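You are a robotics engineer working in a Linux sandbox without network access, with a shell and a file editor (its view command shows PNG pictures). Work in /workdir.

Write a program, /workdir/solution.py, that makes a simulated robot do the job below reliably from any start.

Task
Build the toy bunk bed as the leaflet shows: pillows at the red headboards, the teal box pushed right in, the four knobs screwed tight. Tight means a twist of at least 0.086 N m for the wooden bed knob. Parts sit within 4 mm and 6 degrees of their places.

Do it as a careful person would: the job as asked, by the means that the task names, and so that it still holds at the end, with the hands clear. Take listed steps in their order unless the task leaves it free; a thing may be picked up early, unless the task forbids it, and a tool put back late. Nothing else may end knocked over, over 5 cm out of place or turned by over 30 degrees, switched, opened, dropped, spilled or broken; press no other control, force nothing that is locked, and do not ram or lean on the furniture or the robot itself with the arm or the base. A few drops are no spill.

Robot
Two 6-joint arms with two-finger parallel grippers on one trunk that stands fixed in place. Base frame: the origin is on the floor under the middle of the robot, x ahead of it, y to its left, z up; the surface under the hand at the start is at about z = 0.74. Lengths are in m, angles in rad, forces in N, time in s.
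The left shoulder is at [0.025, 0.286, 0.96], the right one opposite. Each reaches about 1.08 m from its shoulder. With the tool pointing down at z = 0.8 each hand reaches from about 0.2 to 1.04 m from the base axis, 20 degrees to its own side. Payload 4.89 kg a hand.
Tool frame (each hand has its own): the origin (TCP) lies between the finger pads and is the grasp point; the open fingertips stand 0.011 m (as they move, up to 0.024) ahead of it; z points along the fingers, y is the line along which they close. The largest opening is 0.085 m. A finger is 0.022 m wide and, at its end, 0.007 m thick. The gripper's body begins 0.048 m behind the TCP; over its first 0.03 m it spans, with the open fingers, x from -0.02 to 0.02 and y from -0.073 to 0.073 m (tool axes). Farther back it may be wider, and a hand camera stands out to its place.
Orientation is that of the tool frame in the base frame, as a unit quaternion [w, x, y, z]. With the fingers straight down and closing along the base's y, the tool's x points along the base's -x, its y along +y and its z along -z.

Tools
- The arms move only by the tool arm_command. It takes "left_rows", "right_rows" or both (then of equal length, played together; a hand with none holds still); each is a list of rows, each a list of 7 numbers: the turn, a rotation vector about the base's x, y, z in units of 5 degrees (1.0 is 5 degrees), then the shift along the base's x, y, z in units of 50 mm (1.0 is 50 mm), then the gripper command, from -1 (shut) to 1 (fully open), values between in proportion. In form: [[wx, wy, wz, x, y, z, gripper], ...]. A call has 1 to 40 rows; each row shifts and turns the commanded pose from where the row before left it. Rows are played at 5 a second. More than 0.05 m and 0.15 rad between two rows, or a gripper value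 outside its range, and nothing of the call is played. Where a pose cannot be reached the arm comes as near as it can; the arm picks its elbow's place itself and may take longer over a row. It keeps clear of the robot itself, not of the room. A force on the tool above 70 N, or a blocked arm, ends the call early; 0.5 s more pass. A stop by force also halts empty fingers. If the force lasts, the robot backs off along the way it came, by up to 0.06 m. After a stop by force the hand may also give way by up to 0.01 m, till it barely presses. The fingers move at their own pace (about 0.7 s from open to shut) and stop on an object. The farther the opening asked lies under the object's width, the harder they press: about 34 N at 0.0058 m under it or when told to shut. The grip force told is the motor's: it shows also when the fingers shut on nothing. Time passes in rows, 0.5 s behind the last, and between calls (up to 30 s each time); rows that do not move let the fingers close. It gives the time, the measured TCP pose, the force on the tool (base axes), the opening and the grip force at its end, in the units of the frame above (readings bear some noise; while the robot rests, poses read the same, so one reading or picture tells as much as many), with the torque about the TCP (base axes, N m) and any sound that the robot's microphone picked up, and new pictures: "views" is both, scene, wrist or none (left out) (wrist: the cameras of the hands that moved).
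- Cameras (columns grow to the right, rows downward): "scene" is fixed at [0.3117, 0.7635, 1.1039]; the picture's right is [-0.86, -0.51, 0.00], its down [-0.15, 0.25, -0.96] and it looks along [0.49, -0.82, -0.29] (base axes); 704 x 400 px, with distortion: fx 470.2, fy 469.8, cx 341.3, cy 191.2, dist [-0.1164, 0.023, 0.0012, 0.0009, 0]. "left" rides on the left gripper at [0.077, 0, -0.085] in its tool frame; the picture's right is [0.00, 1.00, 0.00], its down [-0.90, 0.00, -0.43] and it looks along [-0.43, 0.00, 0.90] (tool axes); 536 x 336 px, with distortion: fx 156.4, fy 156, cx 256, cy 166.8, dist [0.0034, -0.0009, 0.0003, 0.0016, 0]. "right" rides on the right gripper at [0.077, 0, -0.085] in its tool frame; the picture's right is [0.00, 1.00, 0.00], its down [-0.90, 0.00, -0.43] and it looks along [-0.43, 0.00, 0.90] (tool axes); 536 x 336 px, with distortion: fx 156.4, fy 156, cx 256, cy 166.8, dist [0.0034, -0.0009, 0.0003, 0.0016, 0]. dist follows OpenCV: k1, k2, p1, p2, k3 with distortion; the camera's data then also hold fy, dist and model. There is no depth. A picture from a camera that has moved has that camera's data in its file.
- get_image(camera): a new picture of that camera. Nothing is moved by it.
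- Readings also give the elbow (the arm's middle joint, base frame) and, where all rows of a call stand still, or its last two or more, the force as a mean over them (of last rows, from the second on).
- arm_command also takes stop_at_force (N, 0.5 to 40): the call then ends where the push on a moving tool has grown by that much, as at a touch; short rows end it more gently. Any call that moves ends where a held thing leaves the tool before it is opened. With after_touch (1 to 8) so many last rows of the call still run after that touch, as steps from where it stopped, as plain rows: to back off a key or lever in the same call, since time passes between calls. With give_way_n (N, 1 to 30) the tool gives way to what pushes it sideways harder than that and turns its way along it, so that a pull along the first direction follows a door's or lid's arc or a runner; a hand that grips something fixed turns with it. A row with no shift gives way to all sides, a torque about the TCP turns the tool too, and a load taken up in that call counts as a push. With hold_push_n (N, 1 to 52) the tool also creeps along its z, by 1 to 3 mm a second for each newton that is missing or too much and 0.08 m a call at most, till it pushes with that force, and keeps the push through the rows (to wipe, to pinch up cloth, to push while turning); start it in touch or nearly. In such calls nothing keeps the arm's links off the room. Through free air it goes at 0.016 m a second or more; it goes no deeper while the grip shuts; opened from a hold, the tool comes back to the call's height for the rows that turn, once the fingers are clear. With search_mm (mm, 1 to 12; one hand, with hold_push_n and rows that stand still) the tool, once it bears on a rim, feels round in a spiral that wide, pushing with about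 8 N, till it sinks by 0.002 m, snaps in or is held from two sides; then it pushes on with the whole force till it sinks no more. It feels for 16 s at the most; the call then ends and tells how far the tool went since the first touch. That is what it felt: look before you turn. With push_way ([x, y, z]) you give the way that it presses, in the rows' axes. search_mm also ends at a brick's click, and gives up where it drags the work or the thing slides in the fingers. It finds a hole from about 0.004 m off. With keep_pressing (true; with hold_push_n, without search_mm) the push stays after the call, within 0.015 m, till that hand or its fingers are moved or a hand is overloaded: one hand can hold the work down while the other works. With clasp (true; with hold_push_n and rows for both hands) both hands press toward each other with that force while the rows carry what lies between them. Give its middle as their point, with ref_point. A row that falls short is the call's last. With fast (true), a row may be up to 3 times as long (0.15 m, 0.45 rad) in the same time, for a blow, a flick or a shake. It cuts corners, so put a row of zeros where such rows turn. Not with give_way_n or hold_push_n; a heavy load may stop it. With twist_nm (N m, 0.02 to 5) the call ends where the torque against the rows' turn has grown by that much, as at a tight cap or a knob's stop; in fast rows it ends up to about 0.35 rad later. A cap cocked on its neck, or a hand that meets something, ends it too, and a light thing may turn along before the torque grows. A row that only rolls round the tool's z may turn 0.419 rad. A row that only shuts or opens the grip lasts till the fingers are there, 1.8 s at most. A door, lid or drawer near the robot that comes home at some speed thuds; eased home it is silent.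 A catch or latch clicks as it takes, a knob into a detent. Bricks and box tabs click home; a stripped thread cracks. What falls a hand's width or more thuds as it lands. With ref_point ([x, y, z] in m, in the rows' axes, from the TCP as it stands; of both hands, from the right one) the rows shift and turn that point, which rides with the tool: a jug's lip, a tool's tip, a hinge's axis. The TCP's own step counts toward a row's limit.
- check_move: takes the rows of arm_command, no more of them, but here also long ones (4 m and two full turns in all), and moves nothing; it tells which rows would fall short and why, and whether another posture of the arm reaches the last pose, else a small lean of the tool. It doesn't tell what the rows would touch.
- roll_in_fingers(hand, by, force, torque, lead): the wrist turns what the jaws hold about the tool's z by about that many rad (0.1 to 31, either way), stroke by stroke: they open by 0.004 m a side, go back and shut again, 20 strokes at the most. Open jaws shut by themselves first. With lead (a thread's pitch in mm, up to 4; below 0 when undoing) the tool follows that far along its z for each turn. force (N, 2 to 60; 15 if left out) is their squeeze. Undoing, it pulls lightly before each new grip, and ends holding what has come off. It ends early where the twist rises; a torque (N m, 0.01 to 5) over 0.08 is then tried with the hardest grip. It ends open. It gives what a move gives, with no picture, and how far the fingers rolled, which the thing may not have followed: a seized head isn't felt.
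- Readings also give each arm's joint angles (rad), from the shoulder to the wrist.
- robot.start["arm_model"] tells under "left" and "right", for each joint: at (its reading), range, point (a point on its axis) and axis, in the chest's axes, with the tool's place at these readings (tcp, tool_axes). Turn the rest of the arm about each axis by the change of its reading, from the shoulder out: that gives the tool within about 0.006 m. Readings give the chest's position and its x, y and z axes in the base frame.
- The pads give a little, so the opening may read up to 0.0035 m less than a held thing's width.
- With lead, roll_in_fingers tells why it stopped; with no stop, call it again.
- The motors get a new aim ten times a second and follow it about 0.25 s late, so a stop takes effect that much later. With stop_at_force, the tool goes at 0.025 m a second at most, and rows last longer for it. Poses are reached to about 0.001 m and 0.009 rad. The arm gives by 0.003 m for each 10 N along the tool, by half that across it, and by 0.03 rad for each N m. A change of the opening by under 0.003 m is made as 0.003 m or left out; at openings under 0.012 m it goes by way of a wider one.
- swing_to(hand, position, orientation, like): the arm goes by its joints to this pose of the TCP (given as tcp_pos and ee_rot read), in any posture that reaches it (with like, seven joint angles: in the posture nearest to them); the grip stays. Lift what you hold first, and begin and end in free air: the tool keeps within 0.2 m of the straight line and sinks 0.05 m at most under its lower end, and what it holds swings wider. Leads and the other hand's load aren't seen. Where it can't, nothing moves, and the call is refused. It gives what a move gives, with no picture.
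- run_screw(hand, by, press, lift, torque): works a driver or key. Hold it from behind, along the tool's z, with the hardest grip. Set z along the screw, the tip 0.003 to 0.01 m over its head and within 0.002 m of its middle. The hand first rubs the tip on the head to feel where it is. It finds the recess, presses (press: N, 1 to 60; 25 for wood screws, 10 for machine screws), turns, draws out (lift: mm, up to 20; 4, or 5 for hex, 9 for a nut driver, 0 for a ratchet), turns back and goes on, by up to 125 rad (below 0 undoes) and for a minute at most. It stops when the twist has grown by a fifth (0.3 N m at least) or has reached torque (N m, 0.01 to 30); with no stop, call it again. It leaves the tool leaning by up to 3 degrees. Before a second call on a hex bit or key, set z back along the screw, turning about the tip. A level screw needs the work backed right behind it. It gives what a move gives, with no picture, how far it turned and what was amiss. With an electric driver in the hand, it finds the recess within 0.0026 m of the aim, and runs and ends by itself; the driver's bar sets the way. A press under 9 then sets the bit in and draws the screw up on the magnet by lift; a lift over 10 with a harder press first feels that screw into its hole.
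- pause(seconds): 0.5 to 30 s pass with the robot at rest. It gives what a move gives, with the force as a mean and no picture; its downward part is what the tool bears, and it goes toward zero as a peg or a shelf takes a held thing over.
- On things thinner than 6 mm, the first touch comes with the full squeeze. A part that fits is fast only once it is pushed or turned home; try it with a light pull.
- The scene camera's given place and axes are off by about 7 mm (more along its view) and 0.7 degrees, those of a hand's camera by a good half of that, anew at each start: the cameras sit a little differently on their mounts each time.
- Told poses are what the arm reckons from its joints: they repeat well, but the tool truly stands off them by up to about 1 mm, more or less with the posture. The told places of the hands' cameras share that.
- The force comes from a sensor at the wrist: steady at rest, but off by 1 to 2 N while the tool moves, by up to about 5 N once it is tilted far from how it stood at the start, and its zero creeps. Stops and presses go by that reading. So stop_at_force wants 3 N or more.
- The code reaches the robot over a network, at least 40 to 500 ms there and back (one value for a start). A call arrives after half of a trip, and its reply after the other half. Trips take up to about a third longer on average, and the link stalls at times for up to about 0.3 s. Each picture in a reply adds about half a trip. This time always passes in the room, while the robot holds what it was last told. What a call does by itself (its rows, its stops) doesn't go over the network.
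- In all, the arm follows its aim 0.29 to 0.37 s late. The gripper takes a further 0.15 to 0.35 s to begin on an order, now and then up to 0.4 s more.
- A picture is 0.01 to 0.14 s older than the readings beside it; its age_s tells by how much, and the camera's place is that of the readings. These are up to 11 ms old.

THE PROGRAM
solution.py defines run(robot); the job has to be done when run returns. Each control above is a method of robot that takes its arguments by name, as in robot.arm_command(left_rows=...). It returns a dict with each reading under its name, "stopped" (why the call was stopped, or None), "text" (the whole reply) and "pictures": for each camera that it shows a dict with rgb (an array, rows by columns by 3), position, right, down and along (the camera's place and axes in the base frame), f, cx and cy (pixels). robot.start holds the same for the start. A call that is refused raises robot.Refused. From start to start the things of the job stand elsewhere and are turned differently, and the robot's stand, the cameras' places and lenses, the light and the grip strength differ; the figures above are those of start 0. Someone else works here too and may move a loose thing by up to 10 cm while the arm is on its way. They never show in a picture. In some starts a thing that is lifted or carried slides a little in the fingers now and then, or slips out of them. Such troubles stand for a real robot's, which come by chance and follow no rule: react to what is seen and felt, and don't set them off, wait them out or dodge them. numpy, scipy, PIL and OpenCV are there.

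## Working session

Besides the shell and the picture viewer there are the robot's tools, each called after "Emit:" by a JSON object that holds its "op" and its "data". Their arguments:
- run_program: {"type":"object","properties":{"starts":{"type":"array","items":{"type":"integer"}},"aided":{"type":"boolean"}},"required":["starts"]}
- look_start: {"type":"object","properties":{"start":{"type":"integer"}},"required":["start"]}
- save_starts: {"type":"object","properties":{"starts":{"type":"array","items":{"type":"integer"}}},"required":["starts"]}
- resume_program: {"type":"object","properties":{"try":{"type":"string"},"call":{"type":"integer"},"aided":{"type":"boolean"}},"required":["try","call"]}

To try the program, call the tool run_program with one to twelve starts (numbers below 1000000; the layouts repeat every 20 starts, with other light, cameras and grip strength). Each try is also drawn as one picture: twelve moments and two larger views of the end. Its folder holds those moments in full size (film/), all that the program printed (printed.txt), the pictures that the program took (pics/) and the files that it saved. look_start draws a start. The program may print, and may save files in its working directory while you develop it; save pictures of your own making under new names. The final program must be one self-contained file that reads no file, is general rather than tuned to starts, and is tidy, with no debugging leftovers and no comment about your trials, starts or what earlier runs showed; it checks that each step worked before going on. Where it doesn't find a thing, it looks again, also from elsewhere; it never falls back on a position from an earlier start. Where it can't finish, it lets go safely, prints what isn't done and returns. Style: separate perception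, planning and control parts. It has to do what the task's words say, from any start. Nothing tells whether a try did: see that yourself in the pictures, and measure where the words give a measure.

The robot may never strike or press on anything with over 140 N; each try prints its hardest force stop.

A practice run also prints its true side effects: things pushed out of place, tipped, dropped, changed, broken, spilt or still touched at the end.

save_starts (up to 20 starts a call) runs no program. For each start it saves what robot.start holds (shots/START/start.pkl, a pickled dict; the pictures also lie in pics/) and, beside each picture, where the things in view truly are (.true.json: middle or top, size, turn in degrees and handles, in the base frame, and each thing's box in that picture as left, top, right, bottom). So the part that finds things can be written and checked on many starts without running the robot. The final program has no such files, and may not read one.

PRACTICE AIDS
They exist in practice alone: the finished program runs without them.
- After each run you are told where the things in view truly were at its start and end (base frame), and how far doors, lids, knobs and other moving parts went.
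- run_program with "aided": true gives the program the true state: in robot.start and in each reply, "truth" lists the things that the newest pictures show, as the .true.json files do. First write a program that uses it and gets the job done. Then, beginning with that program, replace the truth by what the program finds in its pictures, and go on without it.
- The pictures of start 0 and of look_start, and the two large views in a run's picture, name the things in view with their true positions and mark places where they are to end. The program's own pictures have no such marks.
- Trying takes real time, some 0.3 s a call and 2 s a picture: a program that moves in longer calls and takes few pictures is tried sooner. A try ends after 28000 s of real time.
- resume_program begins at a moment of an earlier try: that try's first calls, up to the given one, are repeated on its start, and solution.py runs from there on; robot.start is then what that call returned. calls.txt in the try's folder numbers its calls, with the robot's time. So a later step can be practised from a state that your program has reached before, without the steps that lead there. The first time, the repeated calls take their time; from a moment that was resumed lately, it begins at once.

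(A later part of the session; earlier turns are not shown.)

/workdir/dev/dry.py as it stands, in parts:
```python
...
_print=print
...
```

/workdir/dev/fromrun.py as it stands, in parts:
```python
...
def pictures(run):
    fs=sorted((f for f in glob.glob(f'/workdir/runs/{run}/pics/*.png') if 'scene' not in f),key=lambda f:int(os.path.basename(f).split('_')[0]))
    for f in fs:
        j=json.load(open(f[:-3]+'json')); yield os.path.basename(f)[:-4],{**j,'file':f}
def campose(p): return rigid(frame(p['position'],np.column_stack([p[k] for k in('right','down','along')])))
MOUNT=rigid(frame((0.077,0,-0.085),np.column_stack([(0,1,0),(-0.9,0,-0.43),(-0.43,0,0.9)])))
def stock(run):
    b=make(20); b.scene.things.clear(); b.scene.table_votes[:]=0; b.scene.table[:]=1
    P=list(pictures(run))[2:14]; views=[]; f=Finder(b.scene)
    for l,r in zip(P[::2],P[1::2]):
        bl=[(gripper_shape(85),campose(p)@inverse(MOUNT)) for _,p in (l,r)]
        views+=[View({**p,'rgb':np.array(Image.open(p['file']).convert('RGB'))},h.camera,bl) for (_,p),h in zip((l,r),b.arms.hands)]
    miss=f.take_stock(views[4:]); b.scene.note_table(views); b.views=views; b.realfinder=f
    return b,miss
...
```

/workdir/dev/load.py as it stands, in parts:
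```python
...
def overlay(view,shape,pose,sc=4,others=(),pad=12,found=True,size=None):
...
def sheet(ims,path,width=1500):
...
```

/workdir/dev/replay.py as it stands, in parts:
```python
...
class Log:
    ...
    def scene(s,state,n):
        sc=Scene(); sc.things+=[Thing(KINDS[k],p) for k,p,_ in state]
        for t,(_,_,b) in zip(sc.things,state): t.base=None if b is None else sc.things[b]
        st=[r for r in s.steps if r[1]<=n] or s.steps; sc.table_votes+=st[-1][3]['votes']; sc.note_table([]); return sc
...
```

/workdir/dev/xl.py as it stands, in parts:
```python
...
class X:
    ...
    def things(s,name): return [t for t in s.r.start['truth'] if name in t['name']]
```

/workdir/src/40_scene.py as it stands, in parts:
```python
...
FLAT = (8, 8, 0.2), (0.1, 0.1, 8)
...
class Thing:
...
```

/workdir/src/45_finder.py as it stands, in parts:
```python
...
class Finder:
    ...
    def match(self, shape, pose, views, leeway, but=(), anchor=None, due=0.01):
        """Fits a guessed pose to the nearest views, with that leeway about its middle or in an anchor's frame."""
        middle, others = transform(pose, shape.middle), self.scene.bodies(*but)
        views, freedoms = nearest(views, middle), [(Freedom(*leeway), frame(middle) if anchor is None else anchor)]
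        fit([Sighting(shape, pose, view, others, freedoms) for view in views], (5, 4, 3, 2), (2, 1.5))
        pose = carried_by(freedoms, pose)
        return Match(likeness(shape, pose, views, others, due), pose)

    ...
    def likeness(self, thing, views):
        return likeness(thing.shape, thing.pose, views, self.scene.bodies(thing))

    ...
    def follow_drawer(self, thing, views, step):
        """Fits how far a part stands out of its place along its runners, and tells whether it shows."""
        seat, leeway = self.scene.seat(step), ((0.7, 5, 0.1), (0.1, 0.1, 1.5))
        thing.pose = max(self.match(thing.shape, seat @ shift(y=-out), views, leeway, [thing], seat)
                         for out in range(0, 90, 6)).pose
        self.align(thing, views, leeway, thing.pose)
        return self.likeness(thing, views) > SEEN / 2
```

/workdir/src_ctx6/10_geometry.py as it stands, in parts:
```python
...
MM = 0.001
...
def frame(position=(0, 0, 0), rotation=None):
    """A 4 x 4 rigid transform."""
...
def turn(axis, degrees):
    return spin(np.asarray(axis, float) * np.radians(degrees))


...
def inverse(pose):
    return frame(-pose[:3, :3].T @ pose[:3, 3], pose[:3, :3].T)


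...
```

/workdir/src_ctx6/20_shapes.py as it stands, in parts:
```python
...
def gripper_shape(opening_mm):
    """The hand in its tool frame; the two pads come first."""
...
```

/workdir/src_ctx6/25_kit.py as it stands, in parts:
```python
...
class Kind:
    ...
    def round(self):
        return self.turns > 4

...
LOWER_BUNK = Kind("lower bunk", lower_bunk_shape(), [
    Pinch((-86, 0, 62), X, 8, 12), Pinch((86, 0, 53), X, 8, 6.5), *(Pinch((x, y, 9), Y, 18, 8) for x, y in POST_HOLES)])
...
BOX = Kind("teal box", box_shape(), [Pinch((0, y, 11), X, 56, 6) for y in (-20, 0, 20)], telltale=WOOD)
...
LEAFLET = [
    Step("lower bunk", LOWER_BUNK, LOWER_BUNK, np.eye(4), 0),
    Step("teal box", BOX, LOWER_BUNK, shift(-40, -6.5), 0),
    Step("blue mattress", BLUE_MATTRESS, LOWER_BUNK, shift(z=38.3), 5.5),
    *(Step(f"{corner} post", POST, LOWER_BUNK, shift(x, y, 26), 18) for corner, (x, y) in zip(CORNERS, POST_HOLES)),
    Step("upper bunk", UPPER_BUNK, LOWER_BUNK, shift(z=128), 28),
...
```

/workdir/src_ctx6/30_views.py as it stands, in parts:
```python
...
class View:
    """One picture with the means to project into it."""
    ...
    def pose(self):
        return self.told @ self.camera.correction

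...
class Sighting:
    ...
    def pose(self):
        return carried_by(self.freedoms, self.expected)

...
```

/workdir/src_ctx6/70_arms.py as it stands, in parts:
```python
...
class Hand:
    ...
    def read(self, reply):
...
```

Emit:
{"op": "run_program", "data": {"starts": [310,311,312,313,314,315,316,317,318,319]}}

```text
start 310: the program ran to its end; ended at 1219 s after 593 calls; force stops 0; side effects: none; picture: runs/036_start310/film.png
truly, at the start (base frame, m): lower toy bunk middle [0.678, 0.08, 0.779], turned 156.0 degrees; upper toy bunk middle [0.743, 0.358, 0.765], turned -88.0 degrees; blue toy mattress middle [0.493, 0.295, 0.759], turned 137.0 degrees; yellow toy mattress middle [0.642, 0.355, 0.76], turned -88.0 degrees; toy bed post middle [0.783, -0.071, 0.81], turned -95.0 degrees; toy bed post middle [0.779, -0.119, 0.81], turned -95.0 degrees; toy bed post middle [0.774, -0.167, 0.81], turned -95.0 degrees; toy bed post middle [0.77, -0.215, 0.81], turned -95.0 degrees; long guard rail middle [0.707, -0.118, 0.775], turned -95.0 degrees; short guard rail middle [0.654, -0.088, 0.775], turned -95.0 degrees; toy ladder middle [0.705, -0.246, 0.83], turned -95.0 degrees; toy bed box middle [0.612, -0.224, 0.773], turned -95.0 degrees; wooden bed knob middle [0.539, -0.057, 0.782], turned -95.0 degrees; wooden bed knob middle [0.534, -0.117, 0.782], turned -95.0 degrees; wooden bed knob middle [0.529, -0.177, 0.782], turned -95.0 degrees; wooden bed knob middle [0.523, -0.236, 0.782], turned -95.0 degrees
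truly, at the end (base frame, m): lower toy bunk middle [0.398, 0.032, 0.779], turned -90.0 degrees; upper toy bunk middle [0.407, 0.033, 0.884], turned -89.0 degrees; blue toy mattress middle [0.407, 0.032, 0.79], turned -90.0 degrees; yellow toy mattress middle [0.407, 0.032, 0.892], turned -89.0 degrees; toy bed post middle [0.44, 0.118, 0.831], turned 178.0 degrees; toy bed post middle [0.441, -0.054, 0.831], turned 179.0 degrees; toy bed post middle [0.372, 0.118, 0.831], turned -92.0 degrees; toy bed post middle [0.373, -0.054, 0.831], turned -92.0 degrees; long guard rail middle [0.444, 0.033, 0.898], turned 90.0 degrees; short guard rail middle [0.37, 0.062, 0.898], turned -90.0 degrees; toy ladder middle [0.356, -0.015, 0.827], turned -89.0 degrees; wooden bed knob middle [0.44, 0.118, 0.905], turned 38.0 degrees; wooden bed knob middle [0.441, -0.054, 0.905], turned 3.0 degrees; wooden bed knob middle [0.372, 0.118, 0.905], turned 36.0 degrees; wooden bed knob middle [0.373, -0.054, 0.905], turned 35.0 degrees; drilled toy board middle [0.653, -0.158, 0.751], turned -95.0 degrees
lower bunk: done
teal box: done
blue mattress: done
back head post: done
back foot post: done
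front head post: done
front foot post: done
upper bunk: done
back head knob: done
back foot knob: done
front head knob: done
front foot knob: done
yellow mattress: done
long rail: done
short rail: done
ladder: done
The bunk bed is built.

start 311: the program ran to its end; ended at 1147 s after 583 calls; force stops 0; side effects: none; picture: runs/036_start311/film.png
truly, at the start (base frame, m): lower toy bunk middle [0.85, -0.019, 0.779], turned -14.0 degrees; upper toy bunk middle [0.894, 0.249, 0.765], turned -97.0 degrees; blue toy mattress middle [0.648, 0.257, 0.759], turned -136.0 degrees; yellow toy mattress middle [0.794, 0.261, 0.76], turned -97.0 degrees; toy bed post middle [0.916, -0.184, 0.81], turned -102.0 degrees; toy bed post middle [0.907, -0.231, 0.81], turned -102.0 degrees; toy bed post middle [0.897, -0.278, 0.81], turned -102.0 degrees; toy bed post middle [0.887, -0.325, 0.81], turned -102.0 degrees; long guard rail middle [0.835, -0.222, 0.775], turned -102.0 degrees; short guard rail middle [0.786, -0.186, 0.775], turned -102.0 degrees; toy ladder middle [0.819, -0.349, 0.83], turned -102.0 degrees; toy bed box middle [0.729, -0.317, 0.773], turned -102.0 degrees; wooden bed knob middle [0.675, -0.143, 0.782], turned -102.0 degrees; wooden bed knob middle [0.664, -0.202, 0.782], turned -102.0 degrees; wooden bed knob middle [0.652, -0.261, 0.782], turned -102.0 degrees; wooden bed knob middle [0.64, -0.32, 0.782], turned -102.0 degrees
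truly, at the end (base frame, m): lower toy bunk middle [0.552, 0.032, 0.779], turned -91.0 degrees; upper toy bunk middle [0.561, 0.031, 0.884], turned -92.0 degrees; blue toy mattress middle [0.561, 0.032, 0.79], turned -92.0 degrees; yellow toy mattress middle [0.561, 0.031, 0.892], turned -92.0 degrees; toy bed post middle [0.597, 0.117, 0.831], turned 176.0 degrees; toy bed post middle [0.593, -0.055, 0.831], turned 176.0 degrees; toy bed post middle [0.529, 0.118, 0.831], turned 176.0 degrees; toy bed post middle [0.525, -0.054, 0.831], turned -95.0 degrees; long guard rail middle [0.598, 0.031, 0.898], turned 88.0 degrees; short guard rail middle [0.525, 0.062, 0.898], turned -92.0 degrees; toy ladder middle [0.509, -0.013, 0.827], turned -91.0 degrees; toy bed box middle [0.549, 0.071, 0.75], turned -91.0 degrees; wooden bed knob middle [0.597, 0.117, 0.905], turned 21.0 degrees; wooden bed knob middle [0.593, -0.055, 0.905], turned 24.0 degrees; wooden bed knob middle [0.529, 0.118, 0.905], turned 23.0 degrees; wooden bed knob middle [0.525, -0.054, 0.905], turned 36.0 degrees
lower bunk: done
teal box: done
blue mattress: done
back head post: done
back foot post: done
front head post: done
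front foot post: done
upper bunk: done
back head knob: done
back foot knob: done
front head knob: done
front foot knob: done
yellow mattress: done
long rail: done
short rail: done
ladder: done
The bunk bed is built.

start 312: the program ran to its end; ended at 1383 s after 663 calls; force stops 0; side effects: none; picture: runs/036_start312/film.png
truly, at the start (base frame, m): lower toy bunk middle [0.672, 0.009, 0.779], turned -13.0 degrees; upper toy bunk middle [0.721, 0.32, 0.765], turned -74.0 degrees; blue toy mattress middle [0.505, 0.272, 0.76], turned 96.0 degrees; yellow toy mattress middle [0.609, 0.268, 0.76], turned -75.0 degrees; toy bed post middle [0.772, -0.116, 0.81], turned -90.0 degrees; toy bed post middle [0.772, -0.164, 0.81], turned -90.0 degrees; toy bed post middle [0.772, -0.212, 0.81], turned -90.0 degrees; toy bed post middle [0.772, -0.26, 0.81], turned -90.0 degrees; long guard rail middle [0.7, -0.169, 0.775], turned -90.0 degrees; short guard rail middle [0.645, -0.144, 0.775], turned -90.0 degrees; toy ladder middle [0.71, -0.297, 0.83], turned -90.0 degrees; toy bed box middle [0.615, -0.284, 0.773], turned -90.0 degrees; wooden bed knob middle [0.528, -0.124, 0.782], turned -90.0 degrees; wooden bed knob middle [0.528, -0.184, 0.782], turned -90.0 degrees; wooden bed knob middle [0.528, -0.244, 0.782], turned -90.0 degrees; wooden bed knob middle [0.528, -0.304, 0.782], turned -90.0 degrees
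truly, at the end (base frame, m): lower toy bunk middle [0.412, 0.038, 0.779], turned -90.0 degrees; upper toy bunk middle [0.421, 0.038, 0.884], turned -90.0 degrees; blue toy mattress middle [0.421, 0.038, 0.79], turned -90.0 degrees; yellow toy mattress middle [0.42, 0.038, 0.892], turned -90.0 degrees; toy bed post middle [0.455, 0.123, 0.831], turned 177.0 degrees; toy bed post middle [0.454, -0.049, 0.831], turned 177.0 degrees; toy bed post middle [0.387, 0.124, 0.831], turned -93.0 degrees; toy bed post middle [0.386, -0.048, 0.831], turned -93.0 degrees; long guard rail middle [0.458, 0.038, 0.898], turned 90.0 degrees; short guard rail middle [0.384, 0.068, 0.898], turned -90.0 degrees; toy ladder middle [0.37, -0.008, 0.827], turned 90.0 degrees; toy bed box middle [0.41, 0.078, 0.75], turned -90.0 degrees; wooden bed knob middle [0.455, 0.123, 0.905], turned 37.0 degrees; wooden bed knob middle [0.454, -0.049, 0.905], turned 6.0 degrees; wooden bed knob middle [0.387, 0.124, 0.905], turned 58.0 degrees; wooden bed knob middle [0.386, -0.048, 0.905], turned 38.0 degrees
lower bunk: the lower bunk slipped out of the fingers; looking again
lower bunk: done
teal box: done
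blue mattress: done
back head post: the post slipped out of the fingers; looking again
back head post: done
back foot post: done
front head post: done
front foot post: done
upper bunk: done
back head knob: done
back foot knob: done
front head knob: done
front foot knob: done
yellow mattress: done
long rail: done
short rail: done
ladder: done
The bunk bed is built.

start 313: the program ran to its end; ended at 1206 s after 580 calls; force stops 0; side effects: none; picture: runs/036_start313/film.png
truly, at the start (base frame, m): lower toy bunk middle [0.794, -0.003, 0.779], turned -39.0 degrees; upper toy bunk middle [0.84, 0.233, 0.765], turned -98.0 degrees; blue toy mattress middle [0.608, 0.315, 0.76], turned -179.0 degrees; yellow toy mattress middle [0.74, 0.247, 0.76], turned -98.0 degrees; toy bed post middle [0.874, -0.164, 0.81], turned -85.0 degrees; toy bed post middle [0.878, -0.212, 0.81], turned -85.0 degrees; toy bed post middle [0.883, -0.26, 0.81], turned -85.0 degrees; toy bed post middle [0.888, -0.308, 0.81], turned -85.0 degrees; long guard rail middle [0.807, -0.224, 0.775], turned -85.0 degrees; short guard rail middle [0.75, -0.204, 0.775], turned -85.0 degrees; toy ladder middle [0.829, -0.35, 0.83], turned -85.0 degrees; toy bed box middle [0.734, -0.346, 0.773], turned -85.0 degrees; wooden bed knob middle [0.632, -0.196, 0.782], turned -85.0 degrees; wooden bed knob middle [0.637, -0.255, 0.782], turned -85.0 degrees; wooden bed knob middle [0.643, -0.315, 0.782], turned -85.0 degrees; wooden bed knob middle [0.649, -0.375, 0.782], turned -85.0 degrees
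truly, at the end (base frame, m): lower toy bunk middle [0.512, 0.017, 0.779], turned -90.0 degrees; upper toy bunk middle [0.52, 0.016, 0.884], turned -90.0 degrees; blue toy mattress middle [0.52, 0.016, 0.79], turned -90.0 degrees; yellow toy mattress middle [0.519, 0.017, 0.892], turned -90.0 degrees; toy bed post middle [0.554, 0.102, 0.831], turned 177.0 degrees; toy bed post middle [0.554, -0.07, 0.831], turned -3.0 degrees; toy bed post middle [0.486, 0.103, 0.831], turned -3.0 degrees; toy bed post middle [0.486, -0.069, 0.831], turned -93.0 degrees; long guard rail middle [0.557, 0.016, 0.898], turned 90.0 degrees; short guard rail middle [0.483, 0.046, 0.898], turned -91.0 degrees; toy ladder middle [0.469, -0.03, 0.827], turned 89.0 degrees; toy bed box middle [0.507, 0.055, 0.75], turned -90.0 degrees; wooden bed knob middle [0.554, 0.102, 0.905], turned 51.0 degrees; wooden bed knob middle [0.554, -0.07, 0.905], turned 48.0 degrees; wooden bed knob middle [0.486, 0.103, 0.905], turned 41.0 degrees; wooden bed knob middle [0.486, -0.069, 0.905], turned 108.0 degrees
lower bunk: done
teal box: done
blue mattress: done
back head post: done
back foot post: done
front head post: done
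front foot post: done
upper bunk: done
back head knob: done
back foot knob: done
front head knob: done
front foot knob: done
yellow mattress: done
long rail: done
short rail: done
ladder: done
The bunk bed is built.

start 314: the program ran to its end; ended at 1303 s after 596 calls; force stops 0; side effects: none; picture: runs/036_start314/film.png
truly, at the start (base frame, m): lower toy bunk middle [0.576, -0.057, 0.779], turned -52.0 degrees; upper toy bunk middle [0.685, 0.25, 0.765], turned 91.0 degrees; blue toy mattress middle [0.46, 0.142, 0.76], turned -166.0 degrees; yellow toy mattress middle [0.594, 0.209, 0.76], turned -83.0 degrees; toy bed post middle [0.723, -0.214, 0.81], turned -91.0 degrees; toy bed post middle [0.722, -0.262, 0.81], turned -91.0 degrees; toy bed post middle [0.721, -0.31, 0.81], turned -91.0 degrees; toy bed post middle [0.721, -0.358, 0.81], turned -91.0 degrees; long guard rail middle [0.65, -0.266, 0.775], turned -91.0 degrees; short guard rail middle [0.596, -0.24, 0.775], turned -91.0 degrees; toy ladder middle [0.658, -0.394, 0.83], turned -91.0 degrees; toy bed box middle [0.564, -0.379, 0.773], turned -91.0 degrees; wooden bed knob middle [0.479, -0.218, 0.782], turned -91.0 degrees; wooden bed knob middle [0.478, -0.278, 0.782], turned -91.0 degrees; wooden bed knob middle [0.477, -0.338, 0.782], turned -91.0 degrees; wooden bed knob middle [0.476, -0.398, 0.782], turned -91.0 degrees
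truly, at the end (base frame, m): lower toy bunk middle [0.647, -0.056, 0.779], turned -93.0 degrees; upper toy bunk middle [0.655, -0.056, 0.884], turned -93.0 degrees; blue toy mattress middle [0.654, -0.056, 0.79], turned -93.0 degrees; yellow toy mattress middle [0.655, -0.057, 0.892], turned -92.0 degrees; toy bed post middle [0.693, 0.028, 0.831], turned 175.0 degrees; toy bed post middle [0.685, -0.144, 0.831], turned 175.0 degrees; toy bed post middle [0.625, 0.031, 0.831], turned 175.0 degrees; toy bed post middle [0.617, -0.141, 0.831], turned -96.0 degrees; long guard rail middle [0.692, -0.058, 0.898], turned 87.0 degrees; short guard rail middle [0.62, -0.025, 0.898], turned -93.0 degrees; toy ladder middle [0.602, -0.1, 0.827], turned 88.0 degrees; toy bed box middle [0.646, -0.015, 0.75], turned -92.0 degrees; wooden bed knob middle [0.693, 0.028, 0.905], turned 1.0 degrees; wooden bed knob middle [0.685, -0.144, 0.905], turned 39.0 degrees; wooden bed knob middle [0.625, 0.031, 0.905], turned 72.0 degrees; wooden bed knob middle [0.617, -0.141, 0.905], turned 32.0 degrees
lower bunk: done
teal box: done
blue mattress: done
back head post: done
back foot post: done
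front head post: done
front foot post: done
upper bunk: done
back head knob: done
back foot knob: done
front head knob: done
front foot knob: done
yellow mattress: done
long rail: done
short rail: done
ladder: done
The bunk bed is built.

start 315: the program ran to its end; ended at 1370 s after 627 calls; force stops 0; side effects: none; picture: runs/036_start315/film.png
truly, at the start (base frame, m): lower toy bunk middle [0.67, -0.014, 0.779], turned -84.0 degrees; upper toy bunk middle [0.787, 0.226, 0.765], turned -97.0 degrees; blue toy mattress middle [0.577, 0.299, 0.76], turned -123.0 degrees; yellow toy mattress middle [0.686, 0.238, 0.76], turned -97.0 degrees; toy bed post middle [0.833, -0.184, 0.81], turned -93.0 degrees; toy bed post middle [0.831, -0.232, 0.81], turned -93.0 degrees; toy bed post middle [0.828, -0.28, 0.81], turned -93.0 degrees; toy bed post middle [0.825, -0.328, 0.81], turned -93.0 degrees; long guard rail middle [0.758, -0.233, 0.775], turned -93.0 degrees; short guard rail middle [0.705, -0.205, 0.775], turned -93.0 degrees; toy ladder middle [0.761, -0.361, 0.83], turned -93.0 degrees; toy bed box middle [0.667, -0.343, 0.773], turned -93.0 degrees; wooden bed knob middle [0.589, -0.178, 0.782], turned -93.0 degrees; wooden bed knob middle [0.586, -0.238, 0.782], turned -93.0 degrees; wooden bed knob middle [0.582, -0.298, 0.782], turned -93.0 degrees; wooden bed knob middle [0.579, -0.357, 0.782], turned -93.0 degrees
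truly, at the end (base frame, m): lower toy bunk middle [0.483, -0.009, 0.779], turned -91.0 degrees; upper toy bunk middle [0.491, -0.009, 0.884], turned -91.0 degrees; blue toy mattress middle [0.491, -0.009, 0.79], turned -91.0 degrees; yellow toy mattress middle [0.491, -0.009, 0.892], turned -92.0 degrees; toy bed post middle [0.527, 0.076, 0.831], turned 176.0 degrees; toy bed post middle [0.523, -0.096, 0.831], turned 176.0 degrees; toy bed post middle [0.459, 0.077, 0.831], turned 86.0 degrees; toy bed post middle [0.455, -0.095, 0.831], turned -95.0 degrees; long guard rail middle [0.528, -0.01, 0.898], turned 88.0 degrees; short guard rail middle [0.455, 0.021, 0.898], turned -92.0 degrees; toy ladder middle [0.439, -0.054, 0.827], turned 89.0 degrees; toy bed box middle [0.48, 0.03, 0.75], turned -91.0 degrees; wooden bed knob middle [0.527, 0.076, 0.905], turned 33.0 degrees; wooden bed knob middle [0.523, -0.096, 0.905], turned 32.0 degrees; wooden bed knob middle [0.459, 0.077, 0.905], turned 77.0 degrees; wooden bed knob middle [0.455, -0.095, 0.905], turned 35.0 degrees
lower bunk: done
teal box: done
blue mattress: done
back head post: done
back foot post: done
front head post: the post slipped out of the fingers; looking again
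front head post: done
front foot post: done
upper bunk: done
back head knob: done
back foot knob: done
front head knob: done
front foot knob: done
yellow mattress: done
long rail: done
short rail: done
ladder: done
The bunk bed is built.

start 316: the program ran to its end; ended at 1266 s after 581 calls; force stops 0; side effects: none; picture: runs/036_start316/film.png
truly, at the start (base frame, m): lower toy bunk middle [0.786, -0.002, 0.779], turned 22.0 degrees; upper toy bunk middle [0.839, 0.261, 0.765], turned -79.0 degrees; blue toy mattress middle [0.609, 0.317, 0.76], turned -118.0 degrees; yellow toy mattress middle [0.74, 0.242, 0.76], turned -79.0 degrees; toy bed post middle [0.868, -0.146, 0.81], turned -90.0 degrees; toy bed post middle [0.868, -0.194, 0.81], turned -90.0 degrees; toy bed post middle [0.868, -0.242, 0.81], turned -90.0 degrees; toy bed post middle [0.869, -0.29, 0.81], turned -90.0 degrees; long guard rail middle [0.796, -0.199, 0.775], turned -90.0 degrees; short guard rail middle [0.741, -0.174, 0.775], turned -90.0 degrees; toy ladder middle [0.807, -0.327, 0.83], turned -90.0 degrees; toy bed box middle [0.712, -0.314, 0.773], turned -90.0 degrees; wooden bed knob middle [0.624, -0.154, 0.782], turned -90.0 degrees; wooden bed knob middle [0.624, -0.214, 0.782], turned -90.0 degrees; wooden bed knob middle [0.625, -0.274, 0.782], turned -90.0 degrees; wooden bed knob middle [0.625, -0.334, 0.782], turned -90.0 degrees
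truly, at the end (base frame, m): lower toy bunk middle [0.51, 0.028, 0.779], turned -91.0 degrees; upper toy bunk middle [0.519, 0.028, 0.884], turned -91.0 degrees; blue toy mattress middle [0.518, 0.029, 0.79], turned -91.0 degrees; yellow toy mattress middle [0.518, 0.029, 0.892], turned -91.0 degrees; toy bed post middle [0.554, 0.114, 0.831], turned 178.0 degrees; toy bed post middle [0.552, -0.058, 0.831], turned 178.0 degrees; toy bed post middle [0.486, 0.115, 0.831], turned 177.0 degrees; toy bed post middle [0.484, -0.057, 0.831], turned -94.0 degrees; long guard rail middle [0.556, 0.027, 0.898], turned 90.0 degrees; short guard rail middle [0.482, 0.058, 0.898], turned -91.0 degrees; toy ladder middle [0.467, -0.017, 0.827], turned 89.0 degrees; wooden bed knob middle [0.554, 0.114, 0.905], turned 38.0 degrees; wooden bed knob middle [0.552, -0.058, 0.905], turned 17.0 degrees; wooden bed knob middle [0.486, 0.115, 0.905], turned 39.0 degrees; wooden bed knob middle [0.484, -0.057, 0.905], turned 32.0 degrees; plain toy board middle [0.753, 0.244, 0.744], turned -79.0 degrees
lower bunk: done
teal box: done
blue mattress: done
back head post: done
back foot post: done
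front head post: done
front foot post: done
upper bunk: done
back head knob: done
back foot knob: done
front head knob: done
front foot knob: done
yellow mattress: done
long rail: done
short rail: done
ladder: done
The bunk bed is built.

start 317: the program ran to its end; ended at 1265 s after 596 calls; force stops 0; side effects: none; picture: runs/036_start317/film.png
truly, at the start (base frame, m): lower toy bunk middle [0.73, 0.057, 0.779], turned -173.0 degrees; upper toy bunk middle [0.793, 0.295, 0.765], turned -90.0 degrees; blue toy mattress middle [0.563, 0.274, 0.76], turned -52.0 degrees; yellow toy mattress middle [0.686, 0.375, 0.76], turned -97.0 degrees; toy bed post middle [0.811, -0.107, 0.81], turned -97.0 degrees; toy bed post middle [0.805, -0.155, 0.81], turned -97.0 degrees; toy bed post middle [0.8, -0.203, 0.81], turned -97.0 degrees; toy bed post middle [0.794, -0.25, 0.81], turned -97.0 degrees; long guard rail middle [0.733, -0.152, 0.775], turned -97.0 degrees; short guard rail middle [0.682, -0.121, 0.775], turned -97.0 degrees; toy ladder middle [0.728, -0.28, 0.83], turned -97.0 degrees; toy bed box middle [0.636, -0.256, 0.773], turned -97.0 degrees; wooden bed knob middle [0.568, -0.087, 0.782], turned -97.0 degrees; wooden bed knob middle [0.561, -0.147, 0.782], turned -97.0 degrees; wooden bed knob middle [0.554, -0.206, 0.782], turned -97.0 degrees; wooden bed knob middle [0.547, -0.266, 0.782], turned -97.0 degrees
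truly, at the end (base frame, m): lower toy bunk middle [0.455, 0.065, 0.779], turned -92.0 degrees; upper toy bunk middle [0.464, 0.065, 0.884], turned -92.0 degrees; blue toy mattress middle [0.464, 0.065, 0.79], turned -93.0 degrees; yellow toy mattress middle [0.464, 0.065, 0.892], turned -92.0 degrees; toy bed post middle [0.501, 0.149, 0.831], turned 176.0 degrees; toy bed post middle [0.494, -0.023, 0.831], turned 175.0 degrees; toy bed post middle [0.433, 0.152, 0.831], turned -95.0 degrees; toy bed post middle [0.426, -0.02, 0.831], turned -94.0 degrees; long guard rail middle [0.501, 0.064, 0.898], turned 88.0 degrees; short guard rail middle [0.428, 0.096, 0.898], turned -91.0 degrees; toy ladder middle [0.411, 0.02, 0.827], turned -92.0 degrees; toy bed box middle [0.455, 0.105, 0.75], turned -92.0 degrees; wooden bed knob middle [0.501, 0.149, 0.905], turned 29.0 degrees; wooden bed knob middle [0.494, -0.023, 0.905], turned 28.0 degrees; wooden bed knob middle [0.433, 0.152, 0.905], turned 30.0 degrees; wooden bed knob middle [0.426, -0.02, 0.905], turned 34.0 degrees
lower bunk: done
teal box: done
blue mattress: done
back head post: done
back foot post: done
front head post: done
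front foot post: done
upper bunk: done
back head knob: done
back foot knob: done
front head knob: done
front foot knob: done
yellow mattress: done
long rail: done
short rail: done
ladder: done
The bunk bed is built.

start 318: the program ran to its end; ended at 1351 s after 615 calls; force stops 0; side effects: none; picture: runs/036_start318/film.png
truly, at the start (base frame, m): lower toy bunk middle [0.756, 0.12, 0.779], turned 93.0 degrees; upper toy bunk middle [0.843, 0.345, 0.765], turned -90.0 degrees; blue toy mattress middle [0.636, 0.239, 0.76], turned 98.0 degrees; yellow toy mattress middle [0.742, 0.345, 0.76], turned -90.0 degrees; toy bed post middle [0.875, -0.065, 0.81], turned -82.0 degrees; toy bed post middle [0.881, -0.113, 0.81], turned -82.0 degrees; toy bed post middle [0.888, -0.16, 0.81], turned -82.0 degrees; toy bed post middle [0.895, -0.208, 0.81], turned -82.0 degrees; long guard rail middle [0.811, -0.128, 0.775], turned -82.0 degrees; short guard rail middle [0.753, -0.111, 0.775], turned -82.0 degrees; toy ladder middle [0.839, -0.253, 0.83], turned -82.0 degrees; toy bed box middle [0.744, -0.254, 0.773], turned -82.0 degrees; wooden bed knob middle [0.634, -0.108, 0.782], turned -82.0 degrees; wooden bed knob middle [0.643, -0.167, 0.782], turned -82.0 degrees; wooden bed knob middle [0.651, -0.226, 0.782], turned -82.0 degrees; wooden bed knob middle [0.66, -0.286, 0.782], turned -82.0 degrees
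truly, at the end (base frame, m): lower toy bunk middle [0.503, 0.029, 0.779], turned -92.0 degrees; upper toy bunk middle [0.511, 0.029, 0.884], turned -92.0 degrees; blue toy mattress middle [0.511, 0.03, 0.79], turned -92.0 degrees; yellow toy mattress middle [0.512, 0.028, 0.892], turned -92.0 degrees; toy bed post middle [0.548, 0.113, 0.831], turned 175.0 degrees; toy bed post middle [0.542, -0.059, 0.831], turned 175.0 degrees; toy bed post middle [0.48, 0.116, 0.831], turned 175.0 degrees; toy bed post middle [0.474, -0.056, 0.831], turned -95.0 degrees; long guard rail middle [0.548, 0.028, 0.898], turned 88.0 degrees; short guard rail middle [0.475, 0.06, 0.898], turned -92.0 degrees; toy ladder middle [0.458, -0.016, 0.827], turned 87.0 degrees; toy bed box middle [0.5, 0.069, 0.75], turned -91.0 degrees; wooden bed knob middle [0.548, 0.113, 0.905], turned 44.0 degrees; wooden bed knob middle [0.542, -0.059, 0.905], turned 13.0 degrees; wooden bed knob middle [0.48, 0.116, 0.905], turned 85.0 degrees; wooden bed knob middle [0.474, -0.056, 0.905], turned 83.0 degrees
lower bunk: done
teal box: done
blue mattress: done
back head post: done
back foot post: done
front head post: done
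front foot post: done
upper bunk: done
back head knob: done
back foot knob: done
front head knob: done
front foot knob: done
yellow mattress: done
long rail: done
short rail: done
ladder: done
The bunk bed is built.

start 319: the program ran to its end; ended at 1300 s after 596 calls; force stops 0; side effects: none; picture: runs/036_start319/film.png
truly, at the start (base frame, m): lower toy bunk middle [0.749, 0.092, 0.779], turned -104.0 degrees; upper toy bunk middle [0.845, 0.356, 0.765], turned -89.0 degrees; blue toy mattress middle [0.611, 0.278, 0.76], turned 32.0 degrees; yellow toy mattress middle [0.739, 0.426, 0.76], turned -82.0 degrees; toy bed post middle [0.884, -0.087, 0.81], turned -95.0 degrees; toy bed post middle [0.879, -0.135, 0.81], turned -95.0 degrees; toy bed post middle [0.875, -0.182, 0.81], turned -95.0 degrees; toy bed post middle [0.87, -0.23, 0.81], turned -95.0 degrees; long guard rail middle [0.807, -0.133, 0.775], turned -95.0 degrees; short guard rail middle [0.755, -0.103, 0.775], turned -95.0 degrees; toy ladder middle [0.805, -0.261, 0.83], turned -95.0 degrees; toy bed box middle [0.712, -0.239, 0.773], turned -95.0 degrees; wooden bed knob middle [0.64, -0.072, 0.782], turned -95.0 degrees; wooden bed knob middle [0.635, -0.132, 0.782], turned -95.0 degrees; wooden bed knob middle [0.629, -0.191, 0.782], turned -95.0 degrees; wooden bed knob middle [0.623, -0.251, 0.782], turned -95.0 degrees
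truly, at the end (base frame, m): lower toy bunk middle [0.505, 0.027, 0.779], turned -92.0 degrees; upper toy bunk middle [0.514, 0.027, 0.884], turned -92.0 degrees; blue toy mattress middle [0.514, 0.027, 0.79], turned -92.0 degrees; yellow toy mattress middle [0.515, 0.026, 0.892], turned -92.0 degrees; toy bed post middle [0.551, 0.111, 0.831], turned 175.0 degrees; toy bed post middle [0.545, -0.061, 0.831], turned 175.0 degrees; toy bed post middle [0.483, 0.114, 0.831], turned 175.0 degrees; toy bed post middle [0.477, -0.058, 0.831], turned -95.0 degrees; long guard rail middle [0.551, 0.025, 0.898], turned 88.0 degrees; short guard rail middle [0.478, 0.058, 0.898], turned -92.0 degrees; toy ladder middle [0.461, -0.018, 0.827], turned -92.0 degrees; toy bed box middle [0.505, 0.067, 0.75], turned -92.0 degrees; wooden bed knob middle [0.551, 0.111, 0.905], turned 12.0 degrees; wooden bed knob middle [0.545, -0.061, 0.905], turned 10.0 degrees; wooden bed knob middle [0.483, 0.114, 0.905], turned 31.0 degrees; wooden bed knob middle [0.477, -0.058, 0.905], turned 1.0 degrees
lower bunk: done
teal box: done
blue mattress: done
back head post: done
back foot post: done
front head post: done
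front foot post: done
upper bunk: done
back head knob: done
back foot knob: done
front head knob: done
front foot knob: done
yellow mattress: done
long rail: done
short rail: done
ladder: done
The bunk bed is built.
```

```bash
cd /workdir && cat > dev/boxcheck.py <<'E'
"""box depth at the end of a run, from its last pictures: boxcheck.py RUN:x:y:yaw ... (true middle of the lower bunk)"""
exec(open('/workdir/dev/fromrun.py').read())
ims=[]
for a in sys.argv[1:]:
    run,x,y,yaw=a.split(':'); b,_=stock(run); cams={h.side:h.camera for h in b.arms.hands}
    bed=frame((float(x),float(y),0.779))@turn(Z,float(yaw))@frame(-LOWER_BUNK.shape.middle)
    V=[]
    for name,p in list(pictures(run))[-10:]:
        v=View({**p,'rgb':np.array(Image.open(p['file']).convert('RGB'))},cams[name.split('_')[1]],[(gripper_shape(5),campose(p)@inverse(MOUNT))]); v.name=run[-3:]+' '+name; V.append(v)
    seat=bed@LEAFLET[1].seat; v=min(V,key=lambda v:norm(v.pose[:3,3]-seat[:3,3]))
    b.scene.things[:]=[Thing(LOWER_BUNK,bed),Thing(BOX,seat)]; f=b.realfinder; B,X_=b.scene.things
    B.pose=f.match(B.shape,bed,[v],FLAT,[B]).pose; ok=f.follow_drawer(X_,[v],LEAFLET[1])
    _print(run,ok,'box out by mm',round(-(inverse(b.scene.seat(LEAFLET[1]))@X_.pose)[1,3]/MM,1),'like',round(f.likeness(X_,[v]),2))
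    ims.append(overlay(v,BOX.shape,X_.pose,others=[(B.shape,B.pose)],pad=70,size=(700,560)))
sheet(ims,'/workdir/v/box.png')
E
OMP_NUM_THREADS=1 python3 dev/boxcheck.py 036_start310:0.398:0.032:-90 036_start316:0.51:0.028:-91
```

```text
036_start310 True box out by mm -0.1 like 0.56
036_start316 True box out by mm 0.1 like 0.59
```

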